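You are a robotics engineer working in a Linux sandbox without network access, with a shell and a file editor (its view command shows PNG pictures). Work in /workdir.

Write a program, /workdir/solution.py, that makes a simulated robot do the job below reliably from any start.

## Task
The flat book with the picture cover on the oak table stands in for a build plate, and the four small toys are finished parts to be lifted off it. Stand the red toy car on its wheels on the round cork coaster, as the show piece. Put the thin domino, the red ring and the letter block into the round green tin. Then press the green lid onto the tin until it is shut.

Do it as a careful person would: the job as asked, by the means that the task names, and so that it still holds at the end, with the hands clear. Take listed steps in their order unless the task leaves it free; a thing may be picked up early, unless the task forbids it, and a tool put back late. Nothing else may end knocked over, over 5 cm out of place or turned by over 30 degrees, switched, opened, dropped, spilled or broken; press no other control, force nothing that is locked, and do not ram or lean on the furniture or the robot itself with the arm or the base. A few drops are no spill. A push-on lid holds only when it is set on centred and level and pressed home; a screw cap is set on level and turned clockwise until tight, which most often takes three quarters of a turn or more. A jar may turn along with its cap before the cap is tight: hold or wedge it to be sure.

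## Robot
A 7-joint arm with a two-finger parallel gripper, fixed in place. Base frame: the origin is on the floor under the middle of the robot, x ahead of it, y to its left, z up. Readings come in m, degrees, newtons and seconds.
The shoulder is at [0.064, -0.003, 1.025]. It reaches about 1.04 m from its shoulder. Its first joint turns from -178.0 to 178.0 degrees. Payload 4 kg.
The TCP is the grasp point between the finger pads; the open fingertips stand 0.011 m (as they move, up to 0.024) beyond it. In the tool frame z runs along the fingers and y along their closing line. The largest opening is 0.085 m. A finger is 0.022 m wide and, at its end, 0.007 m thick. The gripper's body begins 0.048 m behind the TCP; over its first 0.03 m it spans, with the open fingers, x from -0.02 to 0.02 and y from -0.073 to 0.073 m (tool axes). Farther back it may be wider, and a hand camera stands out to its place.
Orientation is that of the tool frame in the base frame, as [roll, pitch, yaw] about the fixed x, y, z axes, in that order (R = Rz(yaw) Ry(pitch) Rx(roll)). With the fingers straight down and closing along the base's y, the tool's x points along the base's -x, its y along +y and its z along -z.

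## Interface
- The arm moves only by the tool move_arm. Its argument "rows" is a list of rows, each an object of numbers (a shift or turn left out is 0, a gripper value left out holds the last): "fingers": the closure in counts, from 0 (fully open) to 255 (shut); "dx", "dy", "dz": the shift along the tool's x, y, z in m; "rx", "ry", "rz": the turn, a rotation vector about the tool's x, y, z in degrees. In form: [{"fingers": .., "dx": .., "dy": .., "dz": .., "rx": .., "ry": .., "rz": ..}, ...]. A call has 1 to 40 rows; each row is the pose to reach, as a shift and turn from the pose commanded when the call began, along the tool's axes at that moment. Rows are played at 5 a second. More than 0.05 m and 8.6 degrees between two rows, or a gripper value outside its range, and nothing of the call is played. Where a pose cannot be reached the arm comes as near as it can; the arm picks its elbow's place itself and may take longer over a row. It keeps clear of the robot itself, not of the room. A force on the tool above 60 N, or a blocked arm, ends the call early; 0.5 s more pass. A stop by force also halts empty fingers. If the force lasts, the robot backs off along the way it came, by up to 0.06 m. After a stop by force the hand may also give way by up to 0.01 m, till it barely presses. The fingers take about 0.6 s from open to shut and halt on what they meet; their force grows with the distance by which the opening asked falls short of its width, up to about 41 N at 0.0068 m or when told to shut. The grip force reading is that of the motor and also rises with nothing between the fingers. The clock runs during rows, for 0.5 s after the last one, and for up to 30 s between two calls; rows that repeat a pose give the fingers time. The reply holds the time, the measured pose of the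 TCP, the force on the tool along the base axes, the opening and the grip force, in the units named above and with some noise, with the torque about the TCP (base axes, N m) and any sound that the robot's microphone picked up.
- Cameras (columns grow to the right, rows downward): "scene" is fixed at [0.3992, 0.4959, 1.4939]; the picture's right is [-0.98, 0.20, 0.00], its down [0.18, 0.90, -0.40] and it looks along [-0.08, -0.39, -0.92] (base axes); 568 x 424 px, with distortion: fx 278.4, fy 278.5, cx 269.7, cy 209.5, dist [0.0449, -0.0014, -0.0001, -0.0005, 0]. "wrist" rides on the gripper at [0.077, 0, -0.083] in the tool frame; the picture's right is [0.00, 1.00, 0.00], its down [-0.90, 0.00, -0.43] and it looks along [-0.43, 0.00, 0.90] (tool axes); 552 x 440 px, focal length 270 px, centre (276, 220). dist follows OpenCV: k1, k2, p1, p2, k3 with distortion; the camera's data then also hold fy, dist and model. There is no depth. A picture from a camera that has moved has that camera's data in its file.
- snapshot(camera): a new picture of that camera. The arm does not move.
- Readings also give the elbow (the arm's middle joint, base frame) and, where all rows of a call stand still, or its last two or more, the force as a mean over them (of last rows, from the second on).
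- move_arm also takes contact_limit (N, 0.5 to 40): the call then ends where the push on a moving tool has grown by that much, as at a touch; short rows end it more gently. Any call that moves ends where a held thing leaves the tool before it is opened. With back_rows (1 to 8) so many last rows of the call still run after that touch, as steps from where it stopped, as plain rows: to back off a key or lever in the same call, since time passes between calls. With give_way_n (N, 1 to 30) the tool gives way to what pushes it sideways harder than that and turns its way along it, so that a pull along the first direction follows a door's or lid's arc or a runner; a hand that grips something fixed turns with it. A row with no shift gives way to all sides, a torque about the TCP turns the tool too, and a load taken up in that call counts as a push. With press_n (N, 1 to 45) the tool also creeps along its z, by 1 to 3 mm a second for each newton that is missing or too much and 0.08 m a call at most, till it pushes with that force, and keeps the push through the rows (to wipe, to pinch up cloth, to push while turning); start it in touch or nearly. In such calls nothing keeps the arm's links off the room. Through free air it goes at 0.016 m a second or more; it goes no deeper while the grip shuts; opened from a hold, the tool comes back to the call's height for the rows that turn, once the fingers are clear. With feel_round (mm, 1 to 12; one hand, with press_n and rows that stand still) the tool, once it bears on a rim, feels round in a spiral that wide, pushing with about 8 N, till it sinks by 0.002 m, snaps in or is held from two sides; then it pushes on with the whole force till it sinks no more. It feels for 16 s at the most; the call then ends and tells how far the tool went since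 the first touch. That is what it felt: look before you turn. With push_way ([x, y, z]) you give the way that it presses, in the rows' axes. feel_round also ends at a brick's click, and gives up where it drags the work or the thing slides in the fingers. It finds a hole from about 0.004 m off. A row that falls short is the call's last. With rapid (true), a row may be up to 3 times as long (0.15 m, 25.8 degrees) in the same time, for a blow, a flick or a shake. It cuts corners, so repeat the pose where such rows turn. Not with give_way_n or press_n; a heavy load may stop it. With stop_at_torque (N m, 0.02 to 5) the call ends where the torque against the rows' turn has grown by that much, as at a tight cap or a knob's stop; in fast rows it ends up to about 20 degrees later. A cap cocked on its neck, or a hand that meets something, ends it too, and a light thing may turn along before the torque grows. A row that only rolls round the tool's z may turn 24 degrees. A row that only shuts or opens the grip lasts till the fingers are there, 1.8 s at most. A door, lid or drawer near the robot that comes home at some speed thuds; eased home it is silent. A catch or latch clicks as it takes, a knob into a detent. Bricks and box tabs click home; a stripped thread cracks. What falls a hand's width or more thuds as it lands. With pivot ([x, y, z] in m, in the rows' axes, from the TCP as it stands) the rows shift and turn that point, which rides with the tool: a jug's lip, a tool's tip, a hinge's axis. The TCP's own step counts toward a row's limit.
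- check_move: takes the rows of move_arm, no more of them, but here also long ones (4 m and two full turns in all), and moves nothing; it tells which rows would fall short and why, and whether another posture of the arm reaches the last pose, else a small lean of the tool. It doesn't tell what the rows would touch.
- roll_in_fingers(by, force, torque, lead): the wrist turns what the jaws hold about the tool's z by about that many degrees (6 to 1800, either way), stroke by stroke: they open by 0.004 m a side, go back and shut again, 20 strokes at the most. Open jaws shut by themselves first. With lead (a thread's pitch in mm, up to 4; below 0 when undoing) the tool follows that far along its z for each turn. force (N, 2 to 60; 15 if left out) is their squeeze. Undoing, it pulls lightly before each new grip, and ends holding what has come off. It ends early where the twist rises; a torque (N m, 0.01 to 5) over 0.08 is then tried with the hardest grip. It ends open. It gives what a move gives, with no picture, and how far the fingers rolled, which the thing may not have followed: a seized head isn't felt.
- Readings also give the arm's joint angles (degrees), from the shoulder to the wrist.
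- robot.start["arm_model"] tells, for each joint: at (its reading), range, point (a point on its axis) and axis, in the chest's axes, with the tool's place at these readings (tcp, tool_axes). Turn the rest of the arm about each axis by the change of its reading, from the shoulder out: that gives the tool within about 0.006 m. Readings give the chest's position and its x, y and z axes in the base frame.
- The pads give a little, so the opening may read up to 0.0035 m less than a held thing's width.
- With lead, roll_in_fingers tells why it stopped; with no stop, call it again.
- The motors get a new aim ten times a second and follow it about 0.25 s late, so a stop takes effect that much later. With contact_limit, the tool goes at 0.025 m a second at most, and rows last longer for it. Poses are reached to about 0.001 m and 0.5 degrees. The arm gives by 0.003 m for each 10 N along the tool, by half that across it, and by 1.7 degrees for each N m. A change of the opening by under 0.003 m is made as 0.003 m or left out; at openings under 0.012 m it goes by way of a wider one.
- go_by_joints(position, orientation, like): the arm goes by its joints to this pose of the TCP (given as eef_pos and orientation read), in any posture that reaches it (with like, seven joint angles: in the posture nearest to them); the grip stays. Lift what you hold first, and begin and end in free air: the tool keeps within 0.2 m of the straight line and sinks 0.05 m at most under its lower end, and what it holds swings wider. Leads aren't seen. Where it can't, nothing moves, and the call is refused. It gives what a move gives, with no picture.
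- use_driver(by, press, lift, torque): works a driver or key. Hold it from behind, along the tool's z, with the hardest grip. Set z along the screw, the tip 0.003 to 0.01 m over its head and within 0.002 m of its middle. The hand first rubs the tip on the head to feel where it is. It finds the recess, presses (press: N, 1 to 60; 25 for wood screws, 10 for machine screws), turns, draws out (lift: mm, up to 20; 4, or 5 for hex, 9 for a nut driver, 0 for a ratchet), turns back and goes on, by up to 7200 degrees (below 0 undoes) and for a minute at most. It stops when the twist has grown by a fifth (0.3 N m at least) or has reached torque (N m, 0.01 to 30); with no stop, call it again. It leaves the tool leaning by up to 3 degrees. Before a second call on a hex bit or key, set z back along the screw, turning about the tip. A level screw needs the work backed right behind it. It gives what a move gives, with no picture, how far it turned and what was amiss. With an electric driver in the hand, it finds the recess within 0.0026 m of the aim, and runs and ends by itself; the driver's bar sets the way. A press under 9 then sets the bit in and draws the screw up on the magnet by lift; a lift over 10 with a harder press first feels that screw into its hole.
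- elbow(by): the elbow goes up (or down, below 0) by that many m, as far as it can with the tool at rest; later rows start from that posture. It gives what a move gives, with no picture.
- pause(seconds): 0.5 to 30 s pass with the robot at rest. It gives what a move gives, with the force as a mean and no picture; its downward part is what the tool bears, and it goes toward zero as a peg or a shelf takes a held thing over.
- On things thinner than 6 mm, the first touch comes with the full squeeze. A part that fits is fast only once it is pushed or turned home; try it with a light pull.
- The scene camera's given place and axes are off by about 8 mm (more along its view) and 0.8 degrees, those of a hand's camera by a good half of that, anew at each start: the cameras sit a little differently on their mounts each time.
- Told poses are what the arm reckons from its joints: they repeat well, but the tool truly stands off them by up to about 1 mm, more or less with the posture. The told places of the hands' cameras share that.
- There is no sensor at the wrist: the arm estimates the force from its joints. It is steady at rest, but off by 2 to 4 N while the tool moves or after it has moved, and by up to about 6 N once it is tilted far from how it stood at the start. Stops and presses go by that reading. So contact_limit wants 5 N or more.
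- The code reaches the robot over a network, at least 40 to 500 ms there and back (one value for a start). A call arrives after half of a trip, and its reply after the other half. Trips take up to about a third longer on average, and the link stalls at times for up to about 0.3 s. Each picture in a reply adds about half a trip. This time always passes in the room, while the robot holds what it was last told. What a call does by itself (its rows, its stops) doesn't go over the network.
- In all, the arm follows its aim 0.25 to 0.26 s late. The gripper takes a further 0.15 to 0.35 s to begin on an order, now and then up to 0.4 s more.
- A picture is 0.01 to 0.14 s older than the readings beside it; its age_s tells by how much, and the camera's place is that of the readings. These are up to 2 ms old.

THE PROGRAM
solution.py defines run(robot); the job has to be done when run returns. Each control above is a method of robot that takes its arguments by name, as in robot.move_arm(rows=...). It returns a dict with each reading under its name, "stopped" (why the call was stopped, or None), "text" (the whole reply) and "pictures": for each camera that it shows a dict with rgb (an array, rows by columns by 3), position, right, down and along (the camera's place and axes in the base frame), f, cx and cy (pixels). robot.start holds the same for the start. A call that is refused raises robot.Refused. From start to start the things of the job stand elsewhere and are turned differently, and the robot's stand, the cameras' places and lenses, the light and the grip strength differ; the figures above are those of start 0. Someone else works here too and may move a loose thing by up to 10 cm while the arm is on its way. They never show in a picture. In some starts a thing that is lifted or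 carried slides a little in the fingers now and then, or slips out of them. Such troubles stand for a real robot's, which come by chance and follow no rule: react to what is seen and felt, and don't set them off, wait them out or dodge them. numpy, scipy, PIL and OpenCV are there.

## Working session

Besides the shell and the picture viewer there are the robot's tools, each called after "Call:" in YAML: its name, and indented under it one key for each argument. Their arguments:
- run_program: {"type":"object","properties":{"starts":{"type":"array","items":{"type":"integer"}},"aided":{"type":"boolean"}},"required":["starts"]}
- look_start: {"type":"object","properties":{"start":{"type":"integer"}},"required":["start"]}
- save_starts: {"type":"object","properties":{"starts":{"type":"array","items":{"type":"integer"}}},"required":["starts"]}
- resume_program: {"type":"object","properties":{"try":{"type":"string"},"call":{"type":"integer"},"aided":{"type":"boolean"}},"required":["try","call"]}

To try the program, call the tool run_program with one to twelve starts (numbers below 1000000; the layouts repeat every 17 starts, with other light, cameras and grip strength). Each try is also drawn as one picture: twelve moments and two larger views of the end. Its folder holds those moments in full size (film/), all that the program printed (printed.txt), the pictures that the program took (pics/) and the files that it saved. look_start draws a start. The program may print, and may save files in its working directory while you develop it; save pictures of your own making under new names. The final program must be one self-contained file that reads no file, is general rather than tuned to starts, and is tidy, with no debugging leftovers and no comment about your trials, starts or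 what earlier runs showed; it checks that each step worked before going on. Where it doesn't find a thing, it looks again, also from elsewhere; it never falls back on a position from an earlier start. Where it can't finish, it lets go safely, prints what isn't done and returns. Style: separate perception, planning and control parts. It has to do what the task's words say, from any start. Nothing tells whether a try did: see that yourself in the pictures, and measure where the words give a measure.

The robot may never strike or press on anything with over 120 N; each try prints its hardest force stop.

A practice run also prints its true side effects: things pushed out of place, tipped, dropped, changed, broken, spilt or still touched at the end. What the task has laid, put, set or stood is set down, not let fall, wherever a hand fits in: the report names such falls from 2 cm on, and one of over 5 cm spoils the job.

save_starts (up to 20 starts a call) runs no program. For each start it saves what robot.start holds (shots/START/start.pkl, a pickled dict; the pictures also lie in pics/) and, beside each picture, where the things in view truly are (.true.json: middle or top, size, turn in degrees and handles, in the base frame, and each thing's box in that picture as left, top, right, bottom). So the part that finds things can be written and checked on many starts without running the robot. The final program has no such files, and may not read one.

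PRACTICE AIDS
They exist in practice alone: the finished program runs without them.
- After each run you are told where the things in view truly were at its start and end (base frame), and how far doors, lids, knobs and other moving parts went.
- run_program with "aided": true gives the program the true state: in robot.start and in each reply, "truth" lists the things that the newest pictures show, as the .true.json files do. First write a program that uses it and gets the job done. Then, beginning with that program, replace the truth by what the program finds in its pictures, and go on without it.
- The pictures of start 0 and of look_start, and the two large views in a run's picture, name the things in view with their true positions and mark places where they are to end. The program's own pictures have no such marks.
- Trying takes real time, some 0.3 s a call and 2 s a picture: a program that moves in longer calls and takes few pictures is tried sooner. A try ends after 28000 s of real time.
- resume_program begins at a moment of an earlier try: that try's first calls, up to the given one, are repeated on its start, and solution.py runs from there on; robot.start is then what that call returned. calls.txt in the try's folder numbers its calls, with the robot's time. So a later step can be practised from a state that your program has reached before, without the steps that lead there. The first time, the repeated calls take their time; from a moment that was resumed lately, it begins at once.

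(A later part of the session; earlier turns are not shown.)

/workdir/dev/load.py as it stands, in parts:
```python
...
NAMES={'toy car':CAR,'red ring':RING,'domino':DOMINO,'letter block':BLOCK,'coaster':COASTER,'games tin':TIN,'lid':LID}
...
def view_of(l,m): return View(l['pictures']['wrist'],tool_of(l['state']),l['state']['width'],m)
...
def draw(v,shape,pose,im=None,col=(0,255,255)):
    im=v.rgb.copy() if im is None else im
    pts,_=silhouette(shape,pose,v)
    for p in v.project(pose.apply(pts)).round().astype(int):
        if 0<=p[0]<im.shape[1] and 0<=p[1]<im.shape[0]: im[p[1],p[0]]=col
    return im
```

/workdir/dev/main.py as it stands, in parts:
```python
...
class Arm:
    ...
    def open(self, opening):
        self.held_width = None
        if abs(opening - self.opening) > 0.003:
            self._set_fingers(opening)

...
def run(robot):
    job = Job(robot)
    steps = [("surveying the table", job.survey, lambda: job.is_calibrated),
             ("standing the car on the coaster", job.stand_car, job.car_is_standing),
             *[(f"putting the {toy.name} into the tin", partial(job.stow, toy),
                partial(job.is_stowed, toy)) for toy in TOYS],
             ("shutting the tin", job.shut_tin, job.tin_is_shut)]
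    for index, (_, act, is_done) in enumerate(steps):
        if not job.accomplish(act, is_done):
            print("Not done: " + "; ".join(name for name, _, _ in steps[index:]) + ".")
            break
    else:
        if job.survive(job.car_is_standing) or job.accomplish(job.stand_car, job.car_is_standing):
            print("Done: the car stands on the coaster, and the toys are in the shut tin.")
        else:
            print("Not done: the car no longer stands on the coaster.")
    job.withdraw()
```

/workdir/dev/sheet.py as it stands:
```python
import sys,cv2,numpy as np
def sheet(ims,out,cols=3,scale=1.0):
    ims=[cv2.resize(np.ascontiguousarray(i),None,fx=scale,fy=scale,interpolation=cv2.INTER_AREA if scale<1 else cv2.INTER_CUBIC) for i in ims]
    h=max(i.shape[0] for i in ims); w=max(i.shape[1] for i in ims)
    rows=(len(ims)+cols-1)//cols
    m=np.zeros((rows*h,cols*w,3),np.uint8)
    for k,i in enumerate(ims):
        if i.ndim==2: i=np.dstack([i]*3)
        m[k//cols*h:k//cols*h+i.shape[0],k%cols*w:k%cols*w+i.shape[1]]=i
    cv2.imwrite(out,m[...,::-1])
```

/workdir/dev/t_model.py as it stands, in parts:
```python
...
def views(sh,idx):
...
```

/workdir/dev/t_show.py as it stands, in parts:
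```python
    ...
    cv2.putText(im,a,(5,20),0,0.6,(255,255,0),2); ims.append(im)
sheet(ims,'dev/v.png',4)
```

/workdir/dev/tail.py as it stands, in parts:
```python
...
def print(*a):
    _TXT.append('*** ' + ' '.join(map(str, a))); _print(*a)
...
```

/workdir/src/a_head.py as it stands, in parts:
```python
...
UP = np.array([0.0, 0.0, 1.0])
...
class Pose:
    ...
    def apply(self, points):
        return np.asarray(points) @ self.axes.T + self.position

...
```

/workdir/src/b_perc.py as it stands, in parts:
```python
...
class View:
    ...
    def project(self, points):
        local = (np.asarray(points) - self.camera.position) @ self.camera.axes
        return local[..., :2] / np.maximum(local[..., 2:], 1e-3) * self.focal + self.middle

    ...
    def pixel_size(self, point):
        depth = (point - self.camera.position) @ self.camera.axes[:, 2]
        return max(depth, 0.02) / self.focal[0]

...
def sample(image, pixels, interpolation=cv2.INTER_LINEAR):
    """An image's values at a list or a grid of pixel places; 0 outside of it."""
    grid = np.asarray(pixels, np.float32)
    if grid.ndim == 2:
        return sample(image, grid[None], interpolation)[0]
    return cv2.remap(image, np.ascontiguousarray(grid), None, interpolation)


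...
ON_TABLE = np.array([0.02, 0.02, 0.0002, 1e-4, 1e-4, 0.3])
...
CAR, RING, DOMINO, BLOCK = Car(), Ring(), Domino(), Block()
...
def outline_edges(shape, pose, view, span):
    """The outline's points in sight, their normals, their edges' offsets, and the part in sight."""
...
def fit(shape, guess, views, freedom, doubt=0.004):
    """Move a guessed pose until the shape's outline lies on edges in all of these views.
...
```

Call:
run_program:
  starts: [0]
  aided: true

```text
start 0: the program ran to its end; ended at 365 s after 199 calls; force stops 0; side effects: none; picture: runs/006_start0/film.png
truly, at the start (base frame, m): toy car middle [0.43, 0.225, 0.811], turned 90.0 degrees; coaster middle [0.432, 0.455, 0.763], turned 23.0 degrees; red ring middle [0.525, 0.31, 0.786], turned 90.0 degrees; games tin middle [0.417, -0.192, 0.802], turned 161.0 degrees; letter block middle [0.525, 0.19, 0.792], turned 90.0 degrees; domino middle [0.43, 0.335, 0.779], turned 90.0 degrees; front axle of the toy car middle [0.43, 0.261, 0.791], turned to -0.0 degrees (shut 0.0, open 360.0); rear axle of the toy car middle [0.43, 0.189, 0.791], turned to -0.0 degrees (shut 0.0, open 360.0); book middle [0.48, 0.26, 0.767], turned 90.0 degrees
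truly, at the end (base frame, m): toy car middle [0.432, 0.455, 0.802], turned 51.0 degrees; coaster middle [0.432, 0.455, 0.763], turned 23.0 degrees; games tin middle [0.419, -0.193, 0.802], turned 161.0 degrees; book middle [0.48, 0.26, 0.767], turned 90.0 degrees; lid middle [0.418, -0.193, 0.849], turned 57.0 degrees; teaspoon middle [0.69, -0.14, 0.767], turned 170.0 degrees
truly, parts that move: front axle of the toy car turns from 0 (shut) to 360 (open) degrees: -0 at the start, -0 to 4.1 on the way, 0.4 at the end; rear axle of the toy car turns from 0 (shut) to 360 (open) degrees: -0 at the start, -0 to 4.3 on the way, 0.7 at the end; remote power key slides from 0 (shut) to 2 (open) mm: -0 at the start, -0 to -0 on the way, -0 at the end; remote louder key slides from 0 (shut) to 2 (open) mm: -0 at the start, -0 to -0 on the way, -0 at the end; remote quieter key slides from 0 (shut) to 2 (open) mm: -0 at the start, -0 to -0 on the way, -0 at the end; remote channel key slides from 0 (shut) to 2 (open) mm: -0 at the start, -0 to -0 on the way, -0 at the end; right table drawer slides from 0 (shut) to 330 (open) mm: 0 at the start, 0 to 0 on the way, 0 at the end; remote mute key slides from 0 (shut) to 2 (open) mm: -0 at the start, -0 to -0 on the way, -0 at the end
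Done: the car stands on the coaster, and the toys are in the shut tin.
```

```bash
cd /workdir; ls runs/006_start0; sed 's/surveying//; s/ n[0-9]* / /' runs/006_start0/log.txt | cut -c1-200 | grep -v "travel " | head -190
```

```text
calls.txt
film
film.png
log.pkl
log.txt
pics
printed.txt
solution.py
   7.0 survey  p=[0.5158, -0.1668, 1.1] h=-19.9 t=28.8 F=[1.7, 0.9, 1.5] w=0.0851 
PIC 0 survey
PIC 1 survey
PIC 2 survey
   find tin [0.2364, 0.2707, 0.76] yaw -2.4 tilt 0.0 err [-180.6, 462.7, 0.5] tyaw 161.0 ttilt 0 (0.2s)
   find lid None (0.2s)
   find lid [0.7252, 0.0621, 0.7674] yaw 0.0 tilt 0.4 (0.2s)
   find coaster [0.4334, 0.4605, 0.76] yaw -7.7 tilt 0.0 err [1.4, 5.5, 0.0] tyaw 23.0 ttilt 0 (0.1s)
   find toy car [0.4318, 0.2237, 0.771] yaw -89.0 tilt 0.0 err [1.8, -1.3, -4.0] tyaw 90.0 ttilt 0 (0.4s)
PIC 3 survey:car
PIC 4 survey:car
PIC 5 survey:car
   find tin None TRUE [0.417, -0.192, 0.76] 161.0 0 (0.1s)
   find tin None TRUE [0.417, -0.192, 0.76] 161.0 0 (0.1s)
   find tin None TRUE [0.417, -0.192, 0.76] 161.0 0 (0.1s)
   find domino [0.4309, 0.333, 0.7767] yaw 91.0 tilt 0.0 err [0.9, -2.0, 1.7] tyaw 90.0 ttilt 0 (0.9s)
   find red ring [0.5264, 0.3113, 0.7729] yaw 0.9 tilt 0.0 err [1.4, 1.3, -2.1] tyaw 90.0 ttilt 0 (0.1s)
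   find letter block None TRUE [0.525, 0.19, 0.775] 90.0 0 (0.3s)
   find letter block [0.5255, 0.1887, 0.7708] yaw 0.1 tilt 0.0 err [0.5, -1.3, -4.2] tyaw 90.0 ttilt 0 (0.3s)
PIC 6 stand_car>pick:car>locate:car
   find toy car [0.4305, 0.2244, 0.771] yaw 90.0 tilt 0.0 err [0.5, -0.6, -4.0] tyaw 90.0 ttilt 0 (0.3s)
PIC 7 stand_car>pick:car>hover:car
   find toy car [0.4305, 0.2246, 0.7729] yaw 89.7 tilt 0.0 err [0.5, -0.4, -2.1] tyaw 90.0 ttilt 0 (0.2s)
   fit2 toy car [0.4305, 0.2245, 0.7726] yaw 89.8 tilt 0.0 sup 0.84 seen 1.00 guess [0.4305, 0.2246, 0.7729] yaw 89.7 tilt 0.0 err [0.5, -0.5, -2.4] tyaw 90.0 ttilt 0
  39.4 stand_car>pick:car  p=[0.4301, 0.2195, 0.8698] h=90.3 t=24.9 F=[-0.6, 1.1, 1.5] w=0.0699 ['mean force: [-0.43, 1.12, 1.51]']
  43.3 stand_car>pick:car>straddle:car contact_limit=8 p=[0.4304, 0.2187, 0.8256] h=89.7 t=25.4 F=[0.2, 0.2, 2.7] w=0.0699 
  45.2 stand_car>pick:car>straddle:car contact_limit=5 p=[0.4302, 0.2191, 0.8208] h=89.8 t=24.9 F=[0.5, 1.4, 4.1] w=0.0699 
PIC 8 stand_car>pick:car
   find toy car [0.4304, 0.2247, 0.7736] yaw 90.1 tilt 0.0 err [0.4, -0.3, -1.4] tyaw 90.0 ttilt 0 (0.2s)
  48.1 stand_car>pick:car  p=[0.4302, 0.219, 0.821] h=89.8 t=24.9 F=[0.4, 1.0, 3.4] w=0.0361 ['mean force: [0.43, 1.12, 3.79]']
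  49.9 stand_car>pick:car  p=[0.4307, 0.2188, 0.8513] h=89.8 t=24.9 F=[-0.1, -0.2, -1.3] w=0.0361 
PIC 9 stand_car>regard_load
   fit1 toy car [0.4309, 0.2245, 0.8063] yaw 89.7 tilt 4.3 sup 0.84 seen 0.40 guess [0.4306, 0.2244, 0.8032] yaw 89.8 tilt 0.2 err [-0.1, -0.5, 1.3] tyaw 90.0 ttilt 0
PIC 10 stand_car>hover:coaster
   find coaster [0.4323, 0.4543, 0.76] yaw -0.3 tilt 0.0 err [0.3, -0.7, -0.0] tyaw 23.0 ttilt 0 (0.1s)
PIC 11 stand_car>regard_load
   fit1 toy car [0.433, 0.4547, 0.794] yaw 50.5 tilt 4.6 sup 0.78 seen 0.41 guess [0.4317, 0.4544, 0.7907] yaw 50.5 tilt 0.1 err [1.0, -0.3, 1.0] tyaw 51.0 ttilt 0
PIC 12 stand_car
   find coaster None TRUE [0.432, 0.455, 0.76] 23.0 0 (0.1s)
PIC 13 stand_car>hover:coaster
   find coaster [0.4321, 0.4543, 0.76] yaw 1.7 tilt 0.0 err [0.1, -0.7, -0.0] tyaw 23.0 ttilt 0 (0.1s)
  74.6 stand_car>lower  p=[0.4296, 0.4507, 0.8391] h=50.5 t=24.8 F=[-0.3, 0.5, 1.1] w=0.0361 
  75.7 stand_car>lower  p=[0.4279, 0.4493, 0.8395] h=50.5 t=25.0 F=[-0.2, -0.1, 1.4] w=0.0361 
  76.9 stand_car>lower  p=[0.4288, 0.4495, 0.8392] h=50.9 t=25.0 F=[-0.2, -0.1, 1.6] w=0.0361 
  78.4 stand_car>lower contact_limit=8 p=[0.4285, 0.45, 0.8277] h=51.0 t=25.0 F=[0.9, -0.5, 1.5] w=0.0361 
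  83.5 stand_car>lower contact_limit=5 p=[0.4288, 0.4513, 0.8121] h=50.4 t=25.0 F=[-0.7, 0.2, 2.2] w=0.0361 ["stopped in row 21: the force on the tool changed by as much as was asked; the commanded po
  85.0 stand_car>release:car  p=[0.4286, 0.4501, 0.8122] h=50.4 t=25.0 F=[-1.2, 1.3, 1.8] w=0.0612 ['mean force: [-0.93, 1.02, 1.81]']
  86.5 stand_car>release:car  p=[0.4278, 0.4504, 0.872] h=50.4 t=25.0 F=[1.0, 0.6, 1.2] w=0.0612 
  88.1 car_is_standing  p=[0.4278, 0.4504, 0.8719] h=50.4 t=25.0 F=[1.0, 0.5, 1.1] w=0.0851 ['mean force: [1.02, 0.55, 1.13]']
PIC 14 car_is_standing>locate:car
   find toy car [0.4327, 0.4544, 0.7645] yaw 50.6 tilt 0.0 err [0.7, -0.6, -1.5] tyaw 51.0 ttilt 0 (0.3s)
   find coaster [0.4324, 0.4546, 0.76] yaw -1.7 tilt 0.0 err [0.4, -0.4, -0.0] tyaw 23.0 ttilt 0 (0.1s)
PIC 15 stow:domino>pick:domino>locate:domino
   find domino None TRUE [0.43, 0.335, 0.775] 90.0 0 (0.7s)
PIC 16 stow:domino>pick:domino>locate:domino
   find domino None TRUE [0.43, 0.335, 0.775] 90.0 0 (0.9s)
PIC 17 stow:domino>pick:domino>locate:domino
   find domino [0.4319, 0.3346, 0.7775] yaw 90.8 tilt 0.0 err [1.9, -0.4, 2.5] tyaw 90.0 ttilt 0 (0.9s)
PIC 18 stow:domino>pick:domino>hover:domino
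   find domino [0.4604, 0.2658, 0.7799] yaw 98.3 tilt 0.0 err [-5.6, 17.8, 4.9] tyaw 100.0 ttilt 0 (0.4s)
PIC 19 stow:domino>pick:domino>hover:domino
   find domino [0.4679, 0.2475, 0.7787] yaw 100.4 tilt 0.0 err [-0.1, 2.5, 3.7] tyaw 101.0 ttilt 0 (0.3s)
PIC 20 stow:domino>pick:domino>hover:domino
   find domino [0.468, 0.2478, 0.7801] yaw 100.9 tilt 0.0 err [0.0, 2.8, 5.1] tyaw 101.0 ttilt 0 (0.4s)
 115.5 stow:domino>pick:domino  p=[0.4677, 0.2477, 0.853] h=100.7 t=0.0 F=[-0.7, -0.4, 1.6] w=0.0441 ['mean force: [-0.61, -0.29, 1.33]']
 119.6 stow:domino>pick:domino>straddle:domino contact_limit=8 p=[0.4686, 0.2476, 0.8095] h=101.2 t=0.4 F=[0.5, 1.2, 3.1] w=0.0441 
 123.1 stow:domino>pick:domino>straddle:domino contact_limit=5 p=[0.4678, 0.2484, 0.7968] h=100.7 t=0.1 F=[0.3, -0.2, 3.0] w=0.0441 
PIC 21 stow:domino>pick:domino
   find domino [0.4678, 0.2475, 0.777] yaw 100.8 tilt 0.0 err [-0.2, 2.5, 2.0] tyaw 101.0 ttilt 0 (0.3s)
 125.6 stow:domino>pick:domino  p=[0.4682, 0.2488, 0.7989] h=100.7 t=0.1 F=[0.0, 0.2, 5.5] w=0.0239 ['mean force: [-0.03, -0.09, 4.78]']
 127.3 stow:domino>pick:domino  p=[0.4682, 0.2484, 0.8268] h=100.7 t=0.1 F=[-1.0, -0.9, -0.2] w=0.0239 
PIC 22 stow:domino>hover:tin
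   find tin None TRUE [0.417, -0.192, 0.76] 161.0 0 (0.1s)
PIC 23 stow:domino>hover:tin>locate:tin
   find tin None TRUE [0.417, -0.192, 0.76] 161.0 0 (0.2s)
PIC 24 stow:domino>hover:tin>locate:tin
   find tin None TRUE [0.417, -0.192, 0.76] 161.0 0 (0.2s)
PIC 25 stow:domino>hover:tin>locate:tin
   find tin None TRUE [0.417, -0.192, 0.76] 161.0 0 (0.1s)
PIC 26 stow:domino>hover:tin>locate:tin
   find tin None TRUE [0.417, -0.192, 0.76] 161.0 0 (0.2s)
PIC 27 stow:domino>hover:tin>locate:tin
   find tin None TRUE [0.417, -0.192, 0.76] 161.0 0 (0.2s)
PIC 28 stow:domino>hover:tin>locate:tin
   find tin None TRUE [0.417, -0.192, 0.76] 161.0 0 (0.1s)
PIC 29 stow:domino>hover:tin>locate:tin
   find tin None TRUE [0.417, -0.192, 0.76] 161.0 0 (0.1s)
PIC 30 stow:domino>hover:tin>locate:tin
   find tin None TRUE [0.417, -0.192, 0.76] 161.0 0 (0.1s)
PIC 31 stow:domino>hover:tin>locate:tin
   find tin None TRUE [0.417, -0.192, 0.76] 161.0 0 (0.2s)
PIC 32 stow:domino>hover:tin>locate:tin
   find tin None TRUE [0.417, -0.192, 0.76] 161.0 0 (0.2s)
PIC 33 stow:domino>hover:tin>locate:tin
   find tin None TRUE [0.417, -0.192, 0.76] 161.0 0 (0.2s)
PIC 34 stow:domino>hover:tin>locate:tin
   find tin [0.4184, -0.1909, 0.76] yaw 1.0 tilt 0.0 err [1.4, 1.1, 0.5] tyaw 161.0 ttilt 0 (0.2s)
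PIC 35 stow:domino>hover:tin
   find tin [0.4182, -0.1936, 0.7599] yaw -0.6 tilt 0.0 err [1.2, -1.6, 0.4] tyaw 161.0 ttilt 0 (0.1s)
 183.2 stow:domino>lower  p=[0.4572, -0.2152, 0.8957] h=-28.1 t=0.1 F=[0.7, 2.2, 1.8] w=0.0239 
 184.4 stow:domino>lower  p=[0.4582, -0.2155, 0.8956] h=-28.6 t=0.1 F=[-1.0, 1.0, 1.4] w=0.0239 
 185.5 stow:domino>lower  p=[0.4575, -0.2147, 0.8966] h=-28.5 t=0.4 F=[0.1, -0.1, 1.0] w=0.0239 
 190.3 stow:domino>lower contact_limit=8 p=[0.4582, -0.2148, 0.8021] h=-28.5 t=0.3 F=[1.6, 1.0, 2.0] w=0.0239 
 194.5 stow:domino>lower contact_limit=5 p=[0.4577, -0.215, 0.7879] h=-28.5 t=0.3 F=[1.0, 1.7, 4.5] w=0.0239 ["stopped in row 18: the force on the tool changed by as much as was asked; the commanded p
 196.1 stow:domino>release:domino  p=[0.4577, -0.215, 0.7879] h=-28.5 t=0.3 F=[1.1, 1.8, 4.1] w=0.0357 ['mean force: [0.99, 1.8, 4.14]']
 198.0 stow:domino>release:domino  p=[0.4585, -0.2157, 0.893] h=-28.2 t=0.3 F=[1.6, 0.4, 0.7] w=0.0357 
 199.8 is_stowed:domino  p=[0.4585, -0.2157, 0.8928] h=-28.2 t=0.3 F=[1.5, 0.4, 0.7] w=0.0851 ['mean force: [1.54, 0.41, 0.72]']
PIC 36 is_stowed:domino>locate:domino
   find domino [0.4552, -0.2141, 0.7671] yaw -28.5 tilt 0.0 err [1.2, -1.1, 3.1] tyaw -29.0 ttilt 0 (0.5s)
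   find tin [0.418, -0.1928, 0.7597] yaw -2.5 tilt 0.0 err [1.0, -0.8, 0.2] tyaw 161.0 ttilt 0 (0.1s)
PIC 37 stow:ring>pick:ring>locate:ring
   find red ring [0.5254, 0.3096, 0.7731] yaw -1.6 tilt 0.0 err [0.4, -0.4, -1.9] tyaw 90.0 ttilt 0 (0.1s)
PIC 38 stow:ring>pick:ring>hover:ring
   find red ring [0.5245, 0.3092, 0.7737] yaw 1.6 tilt 0.0 err [-0.5, -0.8, -1.3] tyaw 90.0 ttilt 0 (0.0s)
   fit2 red ring [0.5253, 0.3097, 0.7755] yaw 1.2 tilt 0.0 sup 0.97 seen 1.00 guess [0.5245, 0.3092, 0.7737] yaw 1.6 tilt 0.0 err [0.3, -0.3, 0.5] tyaw 90.0 ttilt 0
 212.5 stow:ring>pick:ring  p=[0.5247, 0.3085, 0.8475] h=33.5 t=0.3 F=[0.0, 2.2, 2.2] w=0.0779 ['mean force: [-0.11, 2.24, 2.17]']
 216.6 stow:ring>pick:ring>straddle:ring contact_limit=8 p=[0.526, 0.3091, 0.8015] h=33.6 t=0.3 F=[0.1, 2.3, 3.4] w=0.0779 
 218.4 stow:ring>pick:ring>straddle:ring contact_limit=5 p=[0.5247, 0.3101, 0.7981] h=33.6 t=0.3 F=[0.8, 0.5, 3.0] w=0.0779 
PIC 39 stow:ring>pick:ring
   find red ring [0.5264, 0.3097, 0.775] yaw 2.3 tilt 0.0 err [1.4, -0.3, 0.0] tyaw 90.0 ttilt 0 (0.0s)
 220.8 stow:ring>pick:ring  p=[0.5249, 0.3101, 0.7984] h=33.6 t=0.3 F=[1.0, 0.3, 2.9] w=0.0574 ['mean force: [0.89, 0.34, 2.95]']
 222.6 stow:ring>pick:ring  p=[0.5252, 0.3102, 0.8285] h=33.6 t=0.3 F=[0.2, 0.6, -0.1] w=0.0574 
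PIC 40 stow:ring>hover:tin
   find tin [0.4171, -0.1924, 0.7598] yaw 1.3 tilt 0.0 err [0.1, -0.4, 0.3] tyaw 161.0 ttilt 0 (0.1s)
 231.1 stow:ring>lower  p=[0.4162, -0.1593, 0.8896] h=-88.1 t=0.4 F=[2.4, -0.4, 0.9] w=0.0574 
 232.2 stow:ring>lower  p=[0.4158, -0.1591, 0.8893] h=-88.6 t=0.4 F=[2.5, 1.3, -0.2] w=0.0574 
 233.4 stow:ring>lower  p=[0.4165, -0.1594, 0.8899] h=-88.2 t=0.2 F=[1.3, 0.9, 0.2] w=0.0574 
 238.2 stow:ring>lower contact_limit=8 p=[0.4165, -0.1595, 0.7999] h=-88.4 t=0.2 F=[0.3, 0.9, 3.2] w=0.0574 
 242.2 stow:ring>lower contact_limit=5 p=[0.4163, -0.1591, 0.7877] h=-88.4 t=0.2 F=[0.5, 1.0, 4.4] w=0.0574 ["stopped in row 17: the force on the tool changed by as much as was asked; the commanded po
 243.8 stow:ring>release:ring  p=[0.4162, -0.1591, 0.7877] h=-88.4 t=0.2 F=[0.4, 0.7, 3.9] w=0.0699 ['mean force: [0.39, 0.73, 3.91]']
 245.8 stow:ring>release:ring  p=[0.4162, -0.1586, 0.8924] h=-88.4 t=0.2 F=[0.8, 0.4, 0.8] w=0.0699 
 247.3 is_stowed:ring  p=[0.4162, -0.1587, 0.8922] h=-88.4 t=0.2 F=[0.8, 0.4, 0.8] w=0.0851 ['mean force: [0.83, 0.37, 0.77]']
PIC 41 is_stowed:ring>locate:ring
   find red ring [0.4171, -0.1599, 0.7589] yaw 2.1 tilt 0.0 err [1.1, -0.9, -5.1] tyaw -32.0 ttilt 0 (0.0s)
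   find tin [0.418, -0.1931, 0.76] yaw 0.1 tilt 0.0 err [1.0, -1.1, 0.5] tyaw 161.0 ttilt 0 (0.1s)
PIC 42 stow:block>pick:block>locate:block
   find letter block [0.5257, 0.1898, 0.77] yaw 0.2 tilt 0.0 err [0.7, -0.2, -5.0] tyaw 90.0 ttilt 0 (0.3s)
PIC 43 stow:block>pick:block>hover:block
   find letter block [0.5223, 0.1898, 0.7692] yaw 0.2 tilt 0.0 err [-2.7, -0.2, -5.8] tyaw 90.0 ttilt 0 (0.2s)
   fit2 letter block [0.5234, 0.1898, 0.7709] yaw 0.1 tilt 0.0 sup 0.87 seen 1.00 guess [0.5223, 0.1898, 0.7692] yaw 0.2 tilt 0.0 err [-1.6, -0.2, -4.1] tyaw 90.0 ttilt 0
 259.6 stow:block>pick:block  p=[0.526, 0.1893, 0.8512] h=0.0 t=0.2 F=[1.5, 0.6, 1.3] w=0.054 ['mean force: [1.44, 0.48, 1.38]']
 263.4 stow:block>pick:block>straddle:block contact_limit=8 p=[0.5229, 0.1892, 0.8068] h=0.4 t=0.3 F=[1.2, 0.6, 2.3] w=0.054 
 265.6 stow:block>pick:block>straddle:block contact_limit=5 p=[0.5231, 0.1904, 0.8015] h=-0.1 t=0.2 F=[0.5, -0.9, 2.0] w=0.054 
PIC 44 stow:block>pick:block
   find letter block [0.5239, 0.1899, 0.7728] yaw -0.1 tilt 0.0 err [-1.1, -0.1, -2.2] tyaw 90.0 ttilt 0 (0.2s)
 268.2 stow:block>pick:block  p=[0.5231, 0.1901, 0.8018] h=-0.1 t=0.2 F=[0.5, -0.1, 1.0] w=0.0338 ['mean force: [0.53, -0.47, 1.52]']
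 269.9 stow:block>pick:block  p=[0.5233, 0.1897, 0.8324] h=-0.1 t=0.3 F=[1.3, 0.4, -1.5] w=0.0338 
PIC 45 stow:block>hover:tin
   find tin [0.4176, -0.1926, 0.7597] yaw 0.5 tilt 0.0 err [0.6, -0.6, 0.2] tyaw 161.0 ttilt 0 (0.1s)
 278.1 stow:block>lower  p=[0.3798, -0.2171, 0.9005] h=31.6 t=0.2 F=[0.7, 2.5, 1.8] w=0.0338 
 279.2 stow:block>lower  p=[0.3787, -0.2159, 0.9004] h=31.7 t=0.2 F=[0.4, 1.3, 0.9] w=0.0338 
 280.4 stow:block>lower  p=[0.3799, -0.2159, 0.9001] h=31.6 t=0.2 F=[0.2, -0.1, 1.6] w=0.0338 
 285.1 stow:block>lower contact_limit=8 p=[0.3797, -0.2168, 0.8088] h=31.6 t=0.3 F=[1.1, 0.7, 3.9] w=0.0338 
 290.5 stow:block>lower contact_limit=5 p=[0.3793, -0.2162, 0.7911] h=32.0 t=0.1 F=[1.1, 0.2, 2.0] w=0.0338 ["stopped in row 23: the force on the tool changed by as much as was asked; the commanded po
 292.1 stow:block>release:block  p=[0.3793, -0.2162, 0.7911] h=32.0 t=0.1 F=[1.1, 0.3, 1.3] w=0.0456 ['mean force: [1.15, 0.27, 1.33]']
 294.0 stow:block>release:block  p=[0.3796, -0.216, 0.8957] h=32.0 t=0.1 F=[0.0, 0.0, 1.5] w=0.0456 
 295.7 is_stowed:block  p=[0.3786, -0.216, 0.8956] h=32.0 t=0.1 F=[-0.2, -0.6, 2.6] w=0.0851 ['mean force: [-0.15, -0.42, 2.41]']
PIC 46 is_stowed:block>locate:block
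   find letter block None TRUE [0.38, -0.215, 0.764] 122.0 0 (0.2s)
PIC 47 is_stowed:block>locate:block
   find letter block [0.3805, -0.2159, 0.7669] yaw 33.2 tilt 0.0 err [0.5, -0.9, 2.9] tyaw 122.0 ttilt 0 (0.4s)
   find tin [0.4181, -0.1927, 0.76] yaw 0.9 tilt 0.0 err [1.1, -0.7, 0.5] tyaw 161.0 ttilt 0 (0.1s)
PIC 48 shut_tin>hover:tin
   find tin [0.4181, -0.1936, 0.76] yaw 1.6 tilt 0.0 err [1.1, -1.6, 0.5] tyaw 161.0 ttilt 0 (0.1s)
PIC 49 shut_tin>pick:lid>locate:lid
   find lid [0.721, 0.0603, 0.7589] yaw 0.9 tilt 0.7 err [1.0, 0.3, -1.1] tyaw 90.0 ttilt 0 (0.2s)
PIC 50 shut_tin>pick:lid>hover:lid
   find lid [0.7199, 0.0595, 0.7598] yaw 0.2 tilt 0.5 err [-0.1, -0.5, -0.2] tyaw 90.0 ttilt 0 (0.1s)
   fit2 lid [0.7208, 0.0602, 0.7607] yaw 5.6 tilt 0.6 sup 0.46 seen 0.89 guess [0.7199, 0.0595, 0.7598] yaw 0.2 tilt 0.5 err [0.8, 0.2, 0.7] tyaw 90.0 ttilt 0
 315.5 shut_tin>pick:lid  p=[0.7207, 0.0605, 0.8509] h=5.2 t=0.6 F=[0.7, 0.1, 3.2] w=0.0452 ['mean force: [0.71, 0.19, 3.23]']
 319.4 shut_tin>pick:lid>straddle:lid contact_limit=8 p=[0.721, 0.0608, 0.8077] h=5.2 t=0.6 F=[-0.1, -0.1, 4.0] w=0.0452 
 321.5 shut_tin>pick:lid>straddle:lid contact_limit=5 p=[0.721, 0.0607, 0.8027] h=5.2 t=1.0 F=[0.4, 0.4, 3.4] w=0.0452 
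PIC 51 shut_tin>pick:lid
   find lid [0.72, 0.0598, 0.7599] yaw 0.0 tilt 0.7 err [-0.0, -0.2, -0.1] tyaw 90.0 ttilt 0 (0.0s)
 323.4 shut_tin>pick:lid  p=[0.7211, 0.0608, 0.803] h=5.2 t=0.9 F=[0.6, 0.1, 3.3] w=0.0205 ['mean force: [0.34, 0.18, 3.59]']
 325.2 shut_tin>pick:lid  p=[0.7212, 0.0604, 0.8323] h=5.2 t=1.1 F=[-0.2, 0.0, 0.8] w=0.0205 
PIC 52 shut_tin>regard_load
   fit1 lid [0.4169, -0.1924, 0.8646] yaw -28.4 tilt 0.8 sup 0.98 seen 0.61 guess [0.4184, -0.1932, 0.866] yaw -27.8 tilt 0.0 err [-0.1, -0.4, -0.4] tyaw 57.0 ttilt 1
 333.0 shut_tin>lower  p=[0.4205, -0.1944, 0.9078] h=-28.7 t=0.7 F=[-1.2, 1.6, -0.7] w=0.0205 
 334.2 shut_tin>lower  p=[0.4193, -0.1942, 0.9079] h=-28.2 t=0.7 F=[0.0, 2.0, 0.0] w=0.0205 
 335.3 shut_tin>lower  p=[0.4206, -0.1933, 0.9073] h=-28.7 t=0.7 F=[-0.3, 1.5, 0.6] w=0.0205 
 337.1 shut_tin>lower contact_limit=8 p=[0.42, -0.1943, 0.8889] h=-28.2 t=0.7 F=[0.9, 0.4, 2.6] w=0.0205 
 341.1 shut_tin>lower contact_limit=5 p=[0.4198, -0.1935, 0.8767] h=-28.3 t=1.0 F=[-1.5, 1.1, 0.9] w=0.0205 ["stopped in row 17: the force on the tool changed by as much as was asked; the commanded po
 343.9 shut_tin><genexpr> press_n=15 p=[0.4199, -0.1936, 0.8738] h=-28.3 t=1.1 F=[-2.4, 3.0, 13.2] w=0.0205 ['mean force: [-2.39, 2.93, 11.97]', 'heard: snap']
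 345.4 shut_tin  p=[0.42, -0.1937, 0.8738] h=-28.3 t=1.2 F=[-0.6, 2.5, 6.4] w=0.0205 
 346.9 shut_tin  p=[0.4201, -0.1937, 0.8738] h=-28.3 t=1.1 F=[1.2, 1.7, 2.4] w=0.0205 
 348.5 shut_tin  p=[0.4193, -0.194, 0.8771] h=-28.3 t=1.0 F=[1.1, 0.8, 0.6] w=0.0205 ['heard: pop']
 350.2 shut_tin>release:lid  p=[0.4193, -0.194, 0.8772] h=-28.3 t=1.0 F=[0.8, 0.3, 1.8] w=0.0464 ['mean force: [0.93, 0.59, 1.36]']
 351.8 shut_tin>release:lid  p=[0.419, -0.1937, 0.9373] h=-28.3 t=0.9 F=[-0.8, -0.6, 0.2] w=0.0464 
 353.3 tin_is_shut  p=[0.419, -0.1937, 0.9371] h=-28.3 t=1.0 F=[-0.8, -0.6, 0.1] w=0.0851 ['mean force: [-0.8, -0.61, 0.12]']
```

View /workdir/runs/006_start0/film.png

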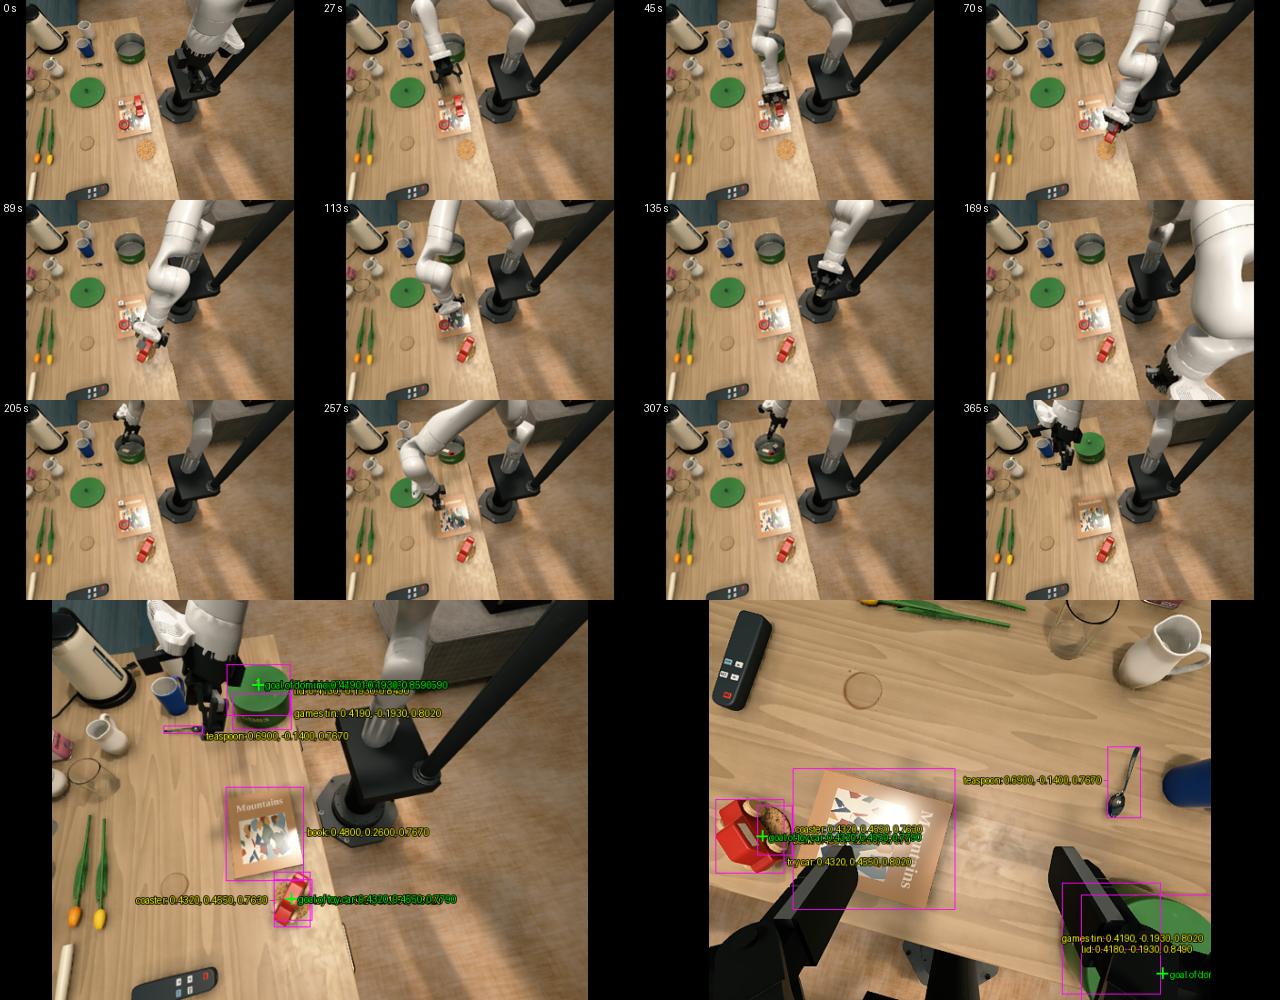

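```bash
cd /workdir && for s in 2 3 4; do grep -A9 "^touch" runs/005_start$s/printed.txt | tail -12 | cut -c1-260; echo; done; grep -h "heard" runs/005_start*/printed.txt | sed 's/.*heard/heard/' | sort | uniq -c; grep -n "stopped in" runs/006_start0/log.txt | tail -1; tail -25 runs/006_start0/calls.txt
```

```text
253: 341.1 shut_tin>lower n23 contact_limit=5 p=[0.4198, -0.1935, 0.8767] h=-28.3 t=1.0 F=[-1.5, 1.1, 0.9] w=0.0205 ["stopped in row 17: the force on the tool changed by as much as was asked; the commanded pose now lies on the row's line, as far along as the tool got"]
175 321.5 s move_arm
176 321.8 s snapshot
177 323.4 s move_arm
178 325.2 s move_arm
179 326.9 s move_arm
180 331.5 s move_arm
181 331.7 s snapshot
182 333.0 s move_arm
183 334.2 s move_arm
184 335.3 s move_arm
185 337.1 s move_arm
186 341.1 s move_arm
187 343.9 s move_arm
188 345.4 s move_arm
189 346.9 s move_arm
190 348.5 s move_arm
191 350.2 s move_arm
192 351.8 s move_arm
193 353.3 s move_arm
194 355.1 s move_arm
195 355.3 s snapshot
196 359.8 s move_arm
197 360.0 s snapshot
198 361.7 s move_arm
199 364.6 s move_arm
```

```bash
cd /workdir && ls runs runs/005_start2; python - <<'E'
import pickle
for s in (2,3,4,5):
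    L=pickle.load(open(f'runs/005_start{s}/log.pkl','rb'))
    for i in (36,40,41,42):
        st=L[i]['state']; t=[t for t in L[i]['truth'] if t['name']=='lid' and t.get('size',[0])[0]>0.19]
        print(s,L[i]['tag'],st['eef_pos'],st['force'],t and (t[0]['centre'],t[0]['foot_top_z'],t[0]['handles']))
E
grep -h "press\|touch" runs/005_start2/printed.txt | tail -6 | cut -c1-250
```

```text
runs:
002_start0
003_start0
004_start0
005_start1
005_start2
005_start3
005_start4
005_start5
005_start6
005_start7
005_start8
006_start0

runs/005_start2:
calls.txt
film
film.png
log.pkl
log.txt
pics
printed.txt
solution.py
2 lid grip [0.77, 0.0599, 0.8043] [0.8, 0.5, 1.5] ([0.77, 0.059, 0.777], [0.76, 0.794], [[0.77, 0.059, 0.789]])
2 lid touch [0.4703, -0.1549, 0.8764] [0.8, 0.0, 1.4] ([0.471, -0.155, 0.849], [0.832, 0.866], [[0.471, -0.155, 0.862]])
2 lid pressed [0.4711, -0.1552, 0.8734] [-8.4, 3.4, 38.6] ([0.471, -0.155, 0.848], [0.831, 0.865], [[0.471, -0.155, 0.86]])
2 lid done [0.4709, -0.1556, 0.9342] [0.4, 0.0, -0.1] ([0.471, -0.156, 0.849], [0.832, 0.866], [[0.471, -0.156, 0.862]])
3 lid grip [0.72, 0.1103, 0.8039] [0.4, 0.2, -1.9] ([0.72, 0.11, 0.777], [0.76, 0.794], [[0.72, 0.11, 0.789]])
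3 lid touch [0.4234, -0.11, 0.8765] [-0.2, 0.9, 1.6] ([0.423, -0.11, 0.849], [0.832, 0.866], [[0.423, -0.11, 0.862]])
3 lid pressed [0.4238, -0.1102, 0.8733] [-8.5, 3.0, 39.1] ([0.424, -0.11, 0.848], [0.831, 0.865], [[0.424, -0.11, 0.86]])
3 lid done [0.4239, -0.1103, 0.9369] [0.1, -0.3, -1.6] ([0.424, -0.11, 0.849], [0.832, 0.866], [[0.424, -0.11, 0.862]])
4 lid grip [0.7204, 0.0102, 0.8035] [-0.6, 2.3, -1.5] ([0.72, 0.01, 0.777], [0.76, 0.794], [[0.72, 0.01, 0.789]])
4 lid touch [0.4071, -0.0682, 0.876] [-1.1, -0.3, 0.6] ([0.407, -0.068, 0.849], [0.832, 0.866], [[0.407, -0.068, 0.862]])
4 lid pressed [0.4079, -0.0681, 0.873] [-9.1, 0.2, 40.5] ([0.407, -0.068, 0.848], [0.831, 0.865], [[0.407, -0.068, 0.86]])
4 lid done [0.4076, -0.0675, 0.9356] [0.4, 0.8, -2.8] ([0.408, -0.068, 0.849], [0.832, 0.866], [[0.408, -0.068, 0.862]])
5 lid grip [0.7689, 0.06, 0.8032] [-1.8, 0.3, 0.0] ([0.77, 0.06, 0.777], [0.76, 0.794], [[0.77, 0.06, 0.789]])
5 lid touch [0.4966, -0.1159, 0.8757] [-2.2, 0.9, 0.9] ([0.498, -0.116, 0.849], [0.832, 0.866], [[0.498, -0.116, 0.862]])
5 lid pressed [0.4968, -0.1161, 0.8744] [-13.1, 4.0, 38.9] ([0.498, -0.116, 0.848], [0.831, 0.865], [[0.498, -0.116, 0.86]])
5 lid done [0.4983, -0.1168, 0.9347] [-0.7, 0.5, -0.8] ([0.498, -0.116, 0.849], [0.832, 0.866], [[0.498, -0.116, 0.862]])
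```

```bash
cd /workdir && grep -h "heard" runs/005_start*/log.txt | sed 's/.*heard/heard/' | sort | uniq -c
cat >> dev/load.py <<'E'
def load_log(run):
    f=run if run.endswith('.pkl') else sorted(glob.glob(f'runs/*{run}/log.pkl'))[-1]
    L=pickle.load(open(f,'rb'))
    for l in L:
        for p in l['pictures'].values():
            if p['rgb'].ndim<3: p['rgb']=cv2.imdecode(p['rgb'],1)
    return L
E
cat > dev/pics.py <<'E'
from load import *
# usage: pics.py run:i,j,k ... ; draws the poses that were found
ims=[]; cols=3
for a in sys.argv[1:]:
    if a.isdigit(): cols=int(a); continue
    run,idx=a.split(':'); L=load_log(run)
    for i in map(int,idx.split(',')):
        l=L[i]; v=view_of(l,l['mount']); im=v.rgb.copy()
        for n,near,w,p in l.get('finds',[]):
            if p: draw(v,[s for s in NAMES.values() if s.name==n][0],Pose(*p),im)
        cv2.putText(im,f"{run[-10:]}:{i} {l['tag'][-34:]}",(5,16),0,0.5,(255,255,0),1); ims.append(im)
sheet(ims,'dev/v.png',cols)
E
python dev/pics.py 006_start0:0,2,12,15,16,46
```

```text
      7 heard: snap']
```

View /workdir/dev/v.png

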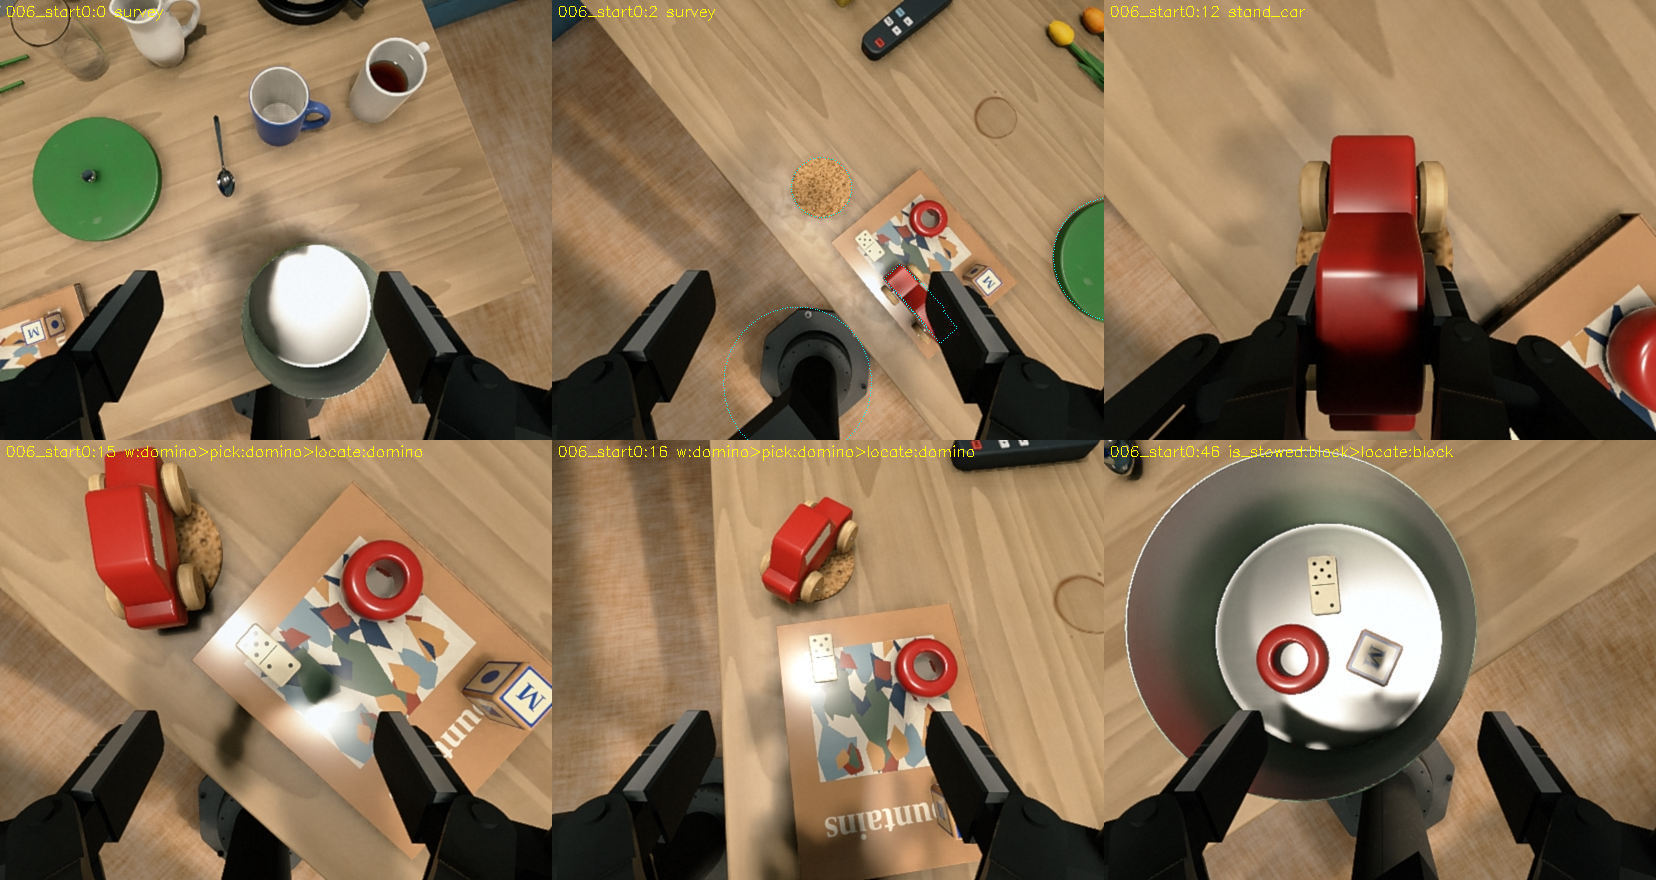

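```bash
cd /workdir && cat > dev/t_dims.py <<'E'
from t_model import *
def crops(sh,idx,half,z):
    rows=[]
    for v,p,f,i in views(sh,idx)[:16]:
        s=fit(sh,p,[v],ON_TABLE,0.002).pose
        g=np.stack(np.meshgrid(*[np.linspace(-half,half,200)]*2),-1)
        im=sample(v.rgb,v.project(s.apply(np.dstack([g,np.full((200,200),z)]).reshape(-1,3))).reshape(200,200,2),cv2.INTER_CUBIC)
        rows.append(im)
    return rows
b=crops(BLOCK,[26,27],0.025,0.034); d=crops(DOMINO,[14,15],0.03,0.008)
sheet(b+d,'dev/v.png',8)
for sh,idx in ((BLOCK,[3,26,27,28]),(DOMINO,[3,14,15,16])):
    B=sh.bodies
    for i in idx:
        out=[]
        for v,p,f,_ in views(sh,[i]):
            sh.bodies=B; s=fit(sh,p,[v],ON_TABLE,0.002).pose; o=[]
            for body in B[:2]:
                sh.bodies=(body,); pts,n,off,_=outline_edges(sh,s,v,2.0); off=off*v.pixel_size(s.position+sh.height*UP)*1000
                endx=abs(pts[:,0])>abs(body[:,0]).max()-1e-5
                o+= [np.nanmedian(off[endx]) if endx.any() else 0,np.nanmedian(off[~endx])]
            out.append(o)
        sh.bodies=B
        print(sh.name,i,np.nanmedian(out,0).round(2))
E
OMP_NUM_THREADS=1 python dev/t_dims.py 2>&1 | grep -v -i "warn\|return"
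```

```text
letter block 3 [0.01 0.   0.12 0.14]
letter block 26 [-0.18 -0.24  0.09  0.13]
letter block 27 [-0.49 -0.27  0.25  0.17]
letter block 28 nan
domino 3 [-0.45 -0.62  0.11 -0.49]
domino 14 [ 0.32 -0.2  -0.29 -0.38]
domino 15 [ 0.21  0.25  0.   -0.5 ]
domino 16 [ 0.22  0.32  0.   -0.2 ]
```

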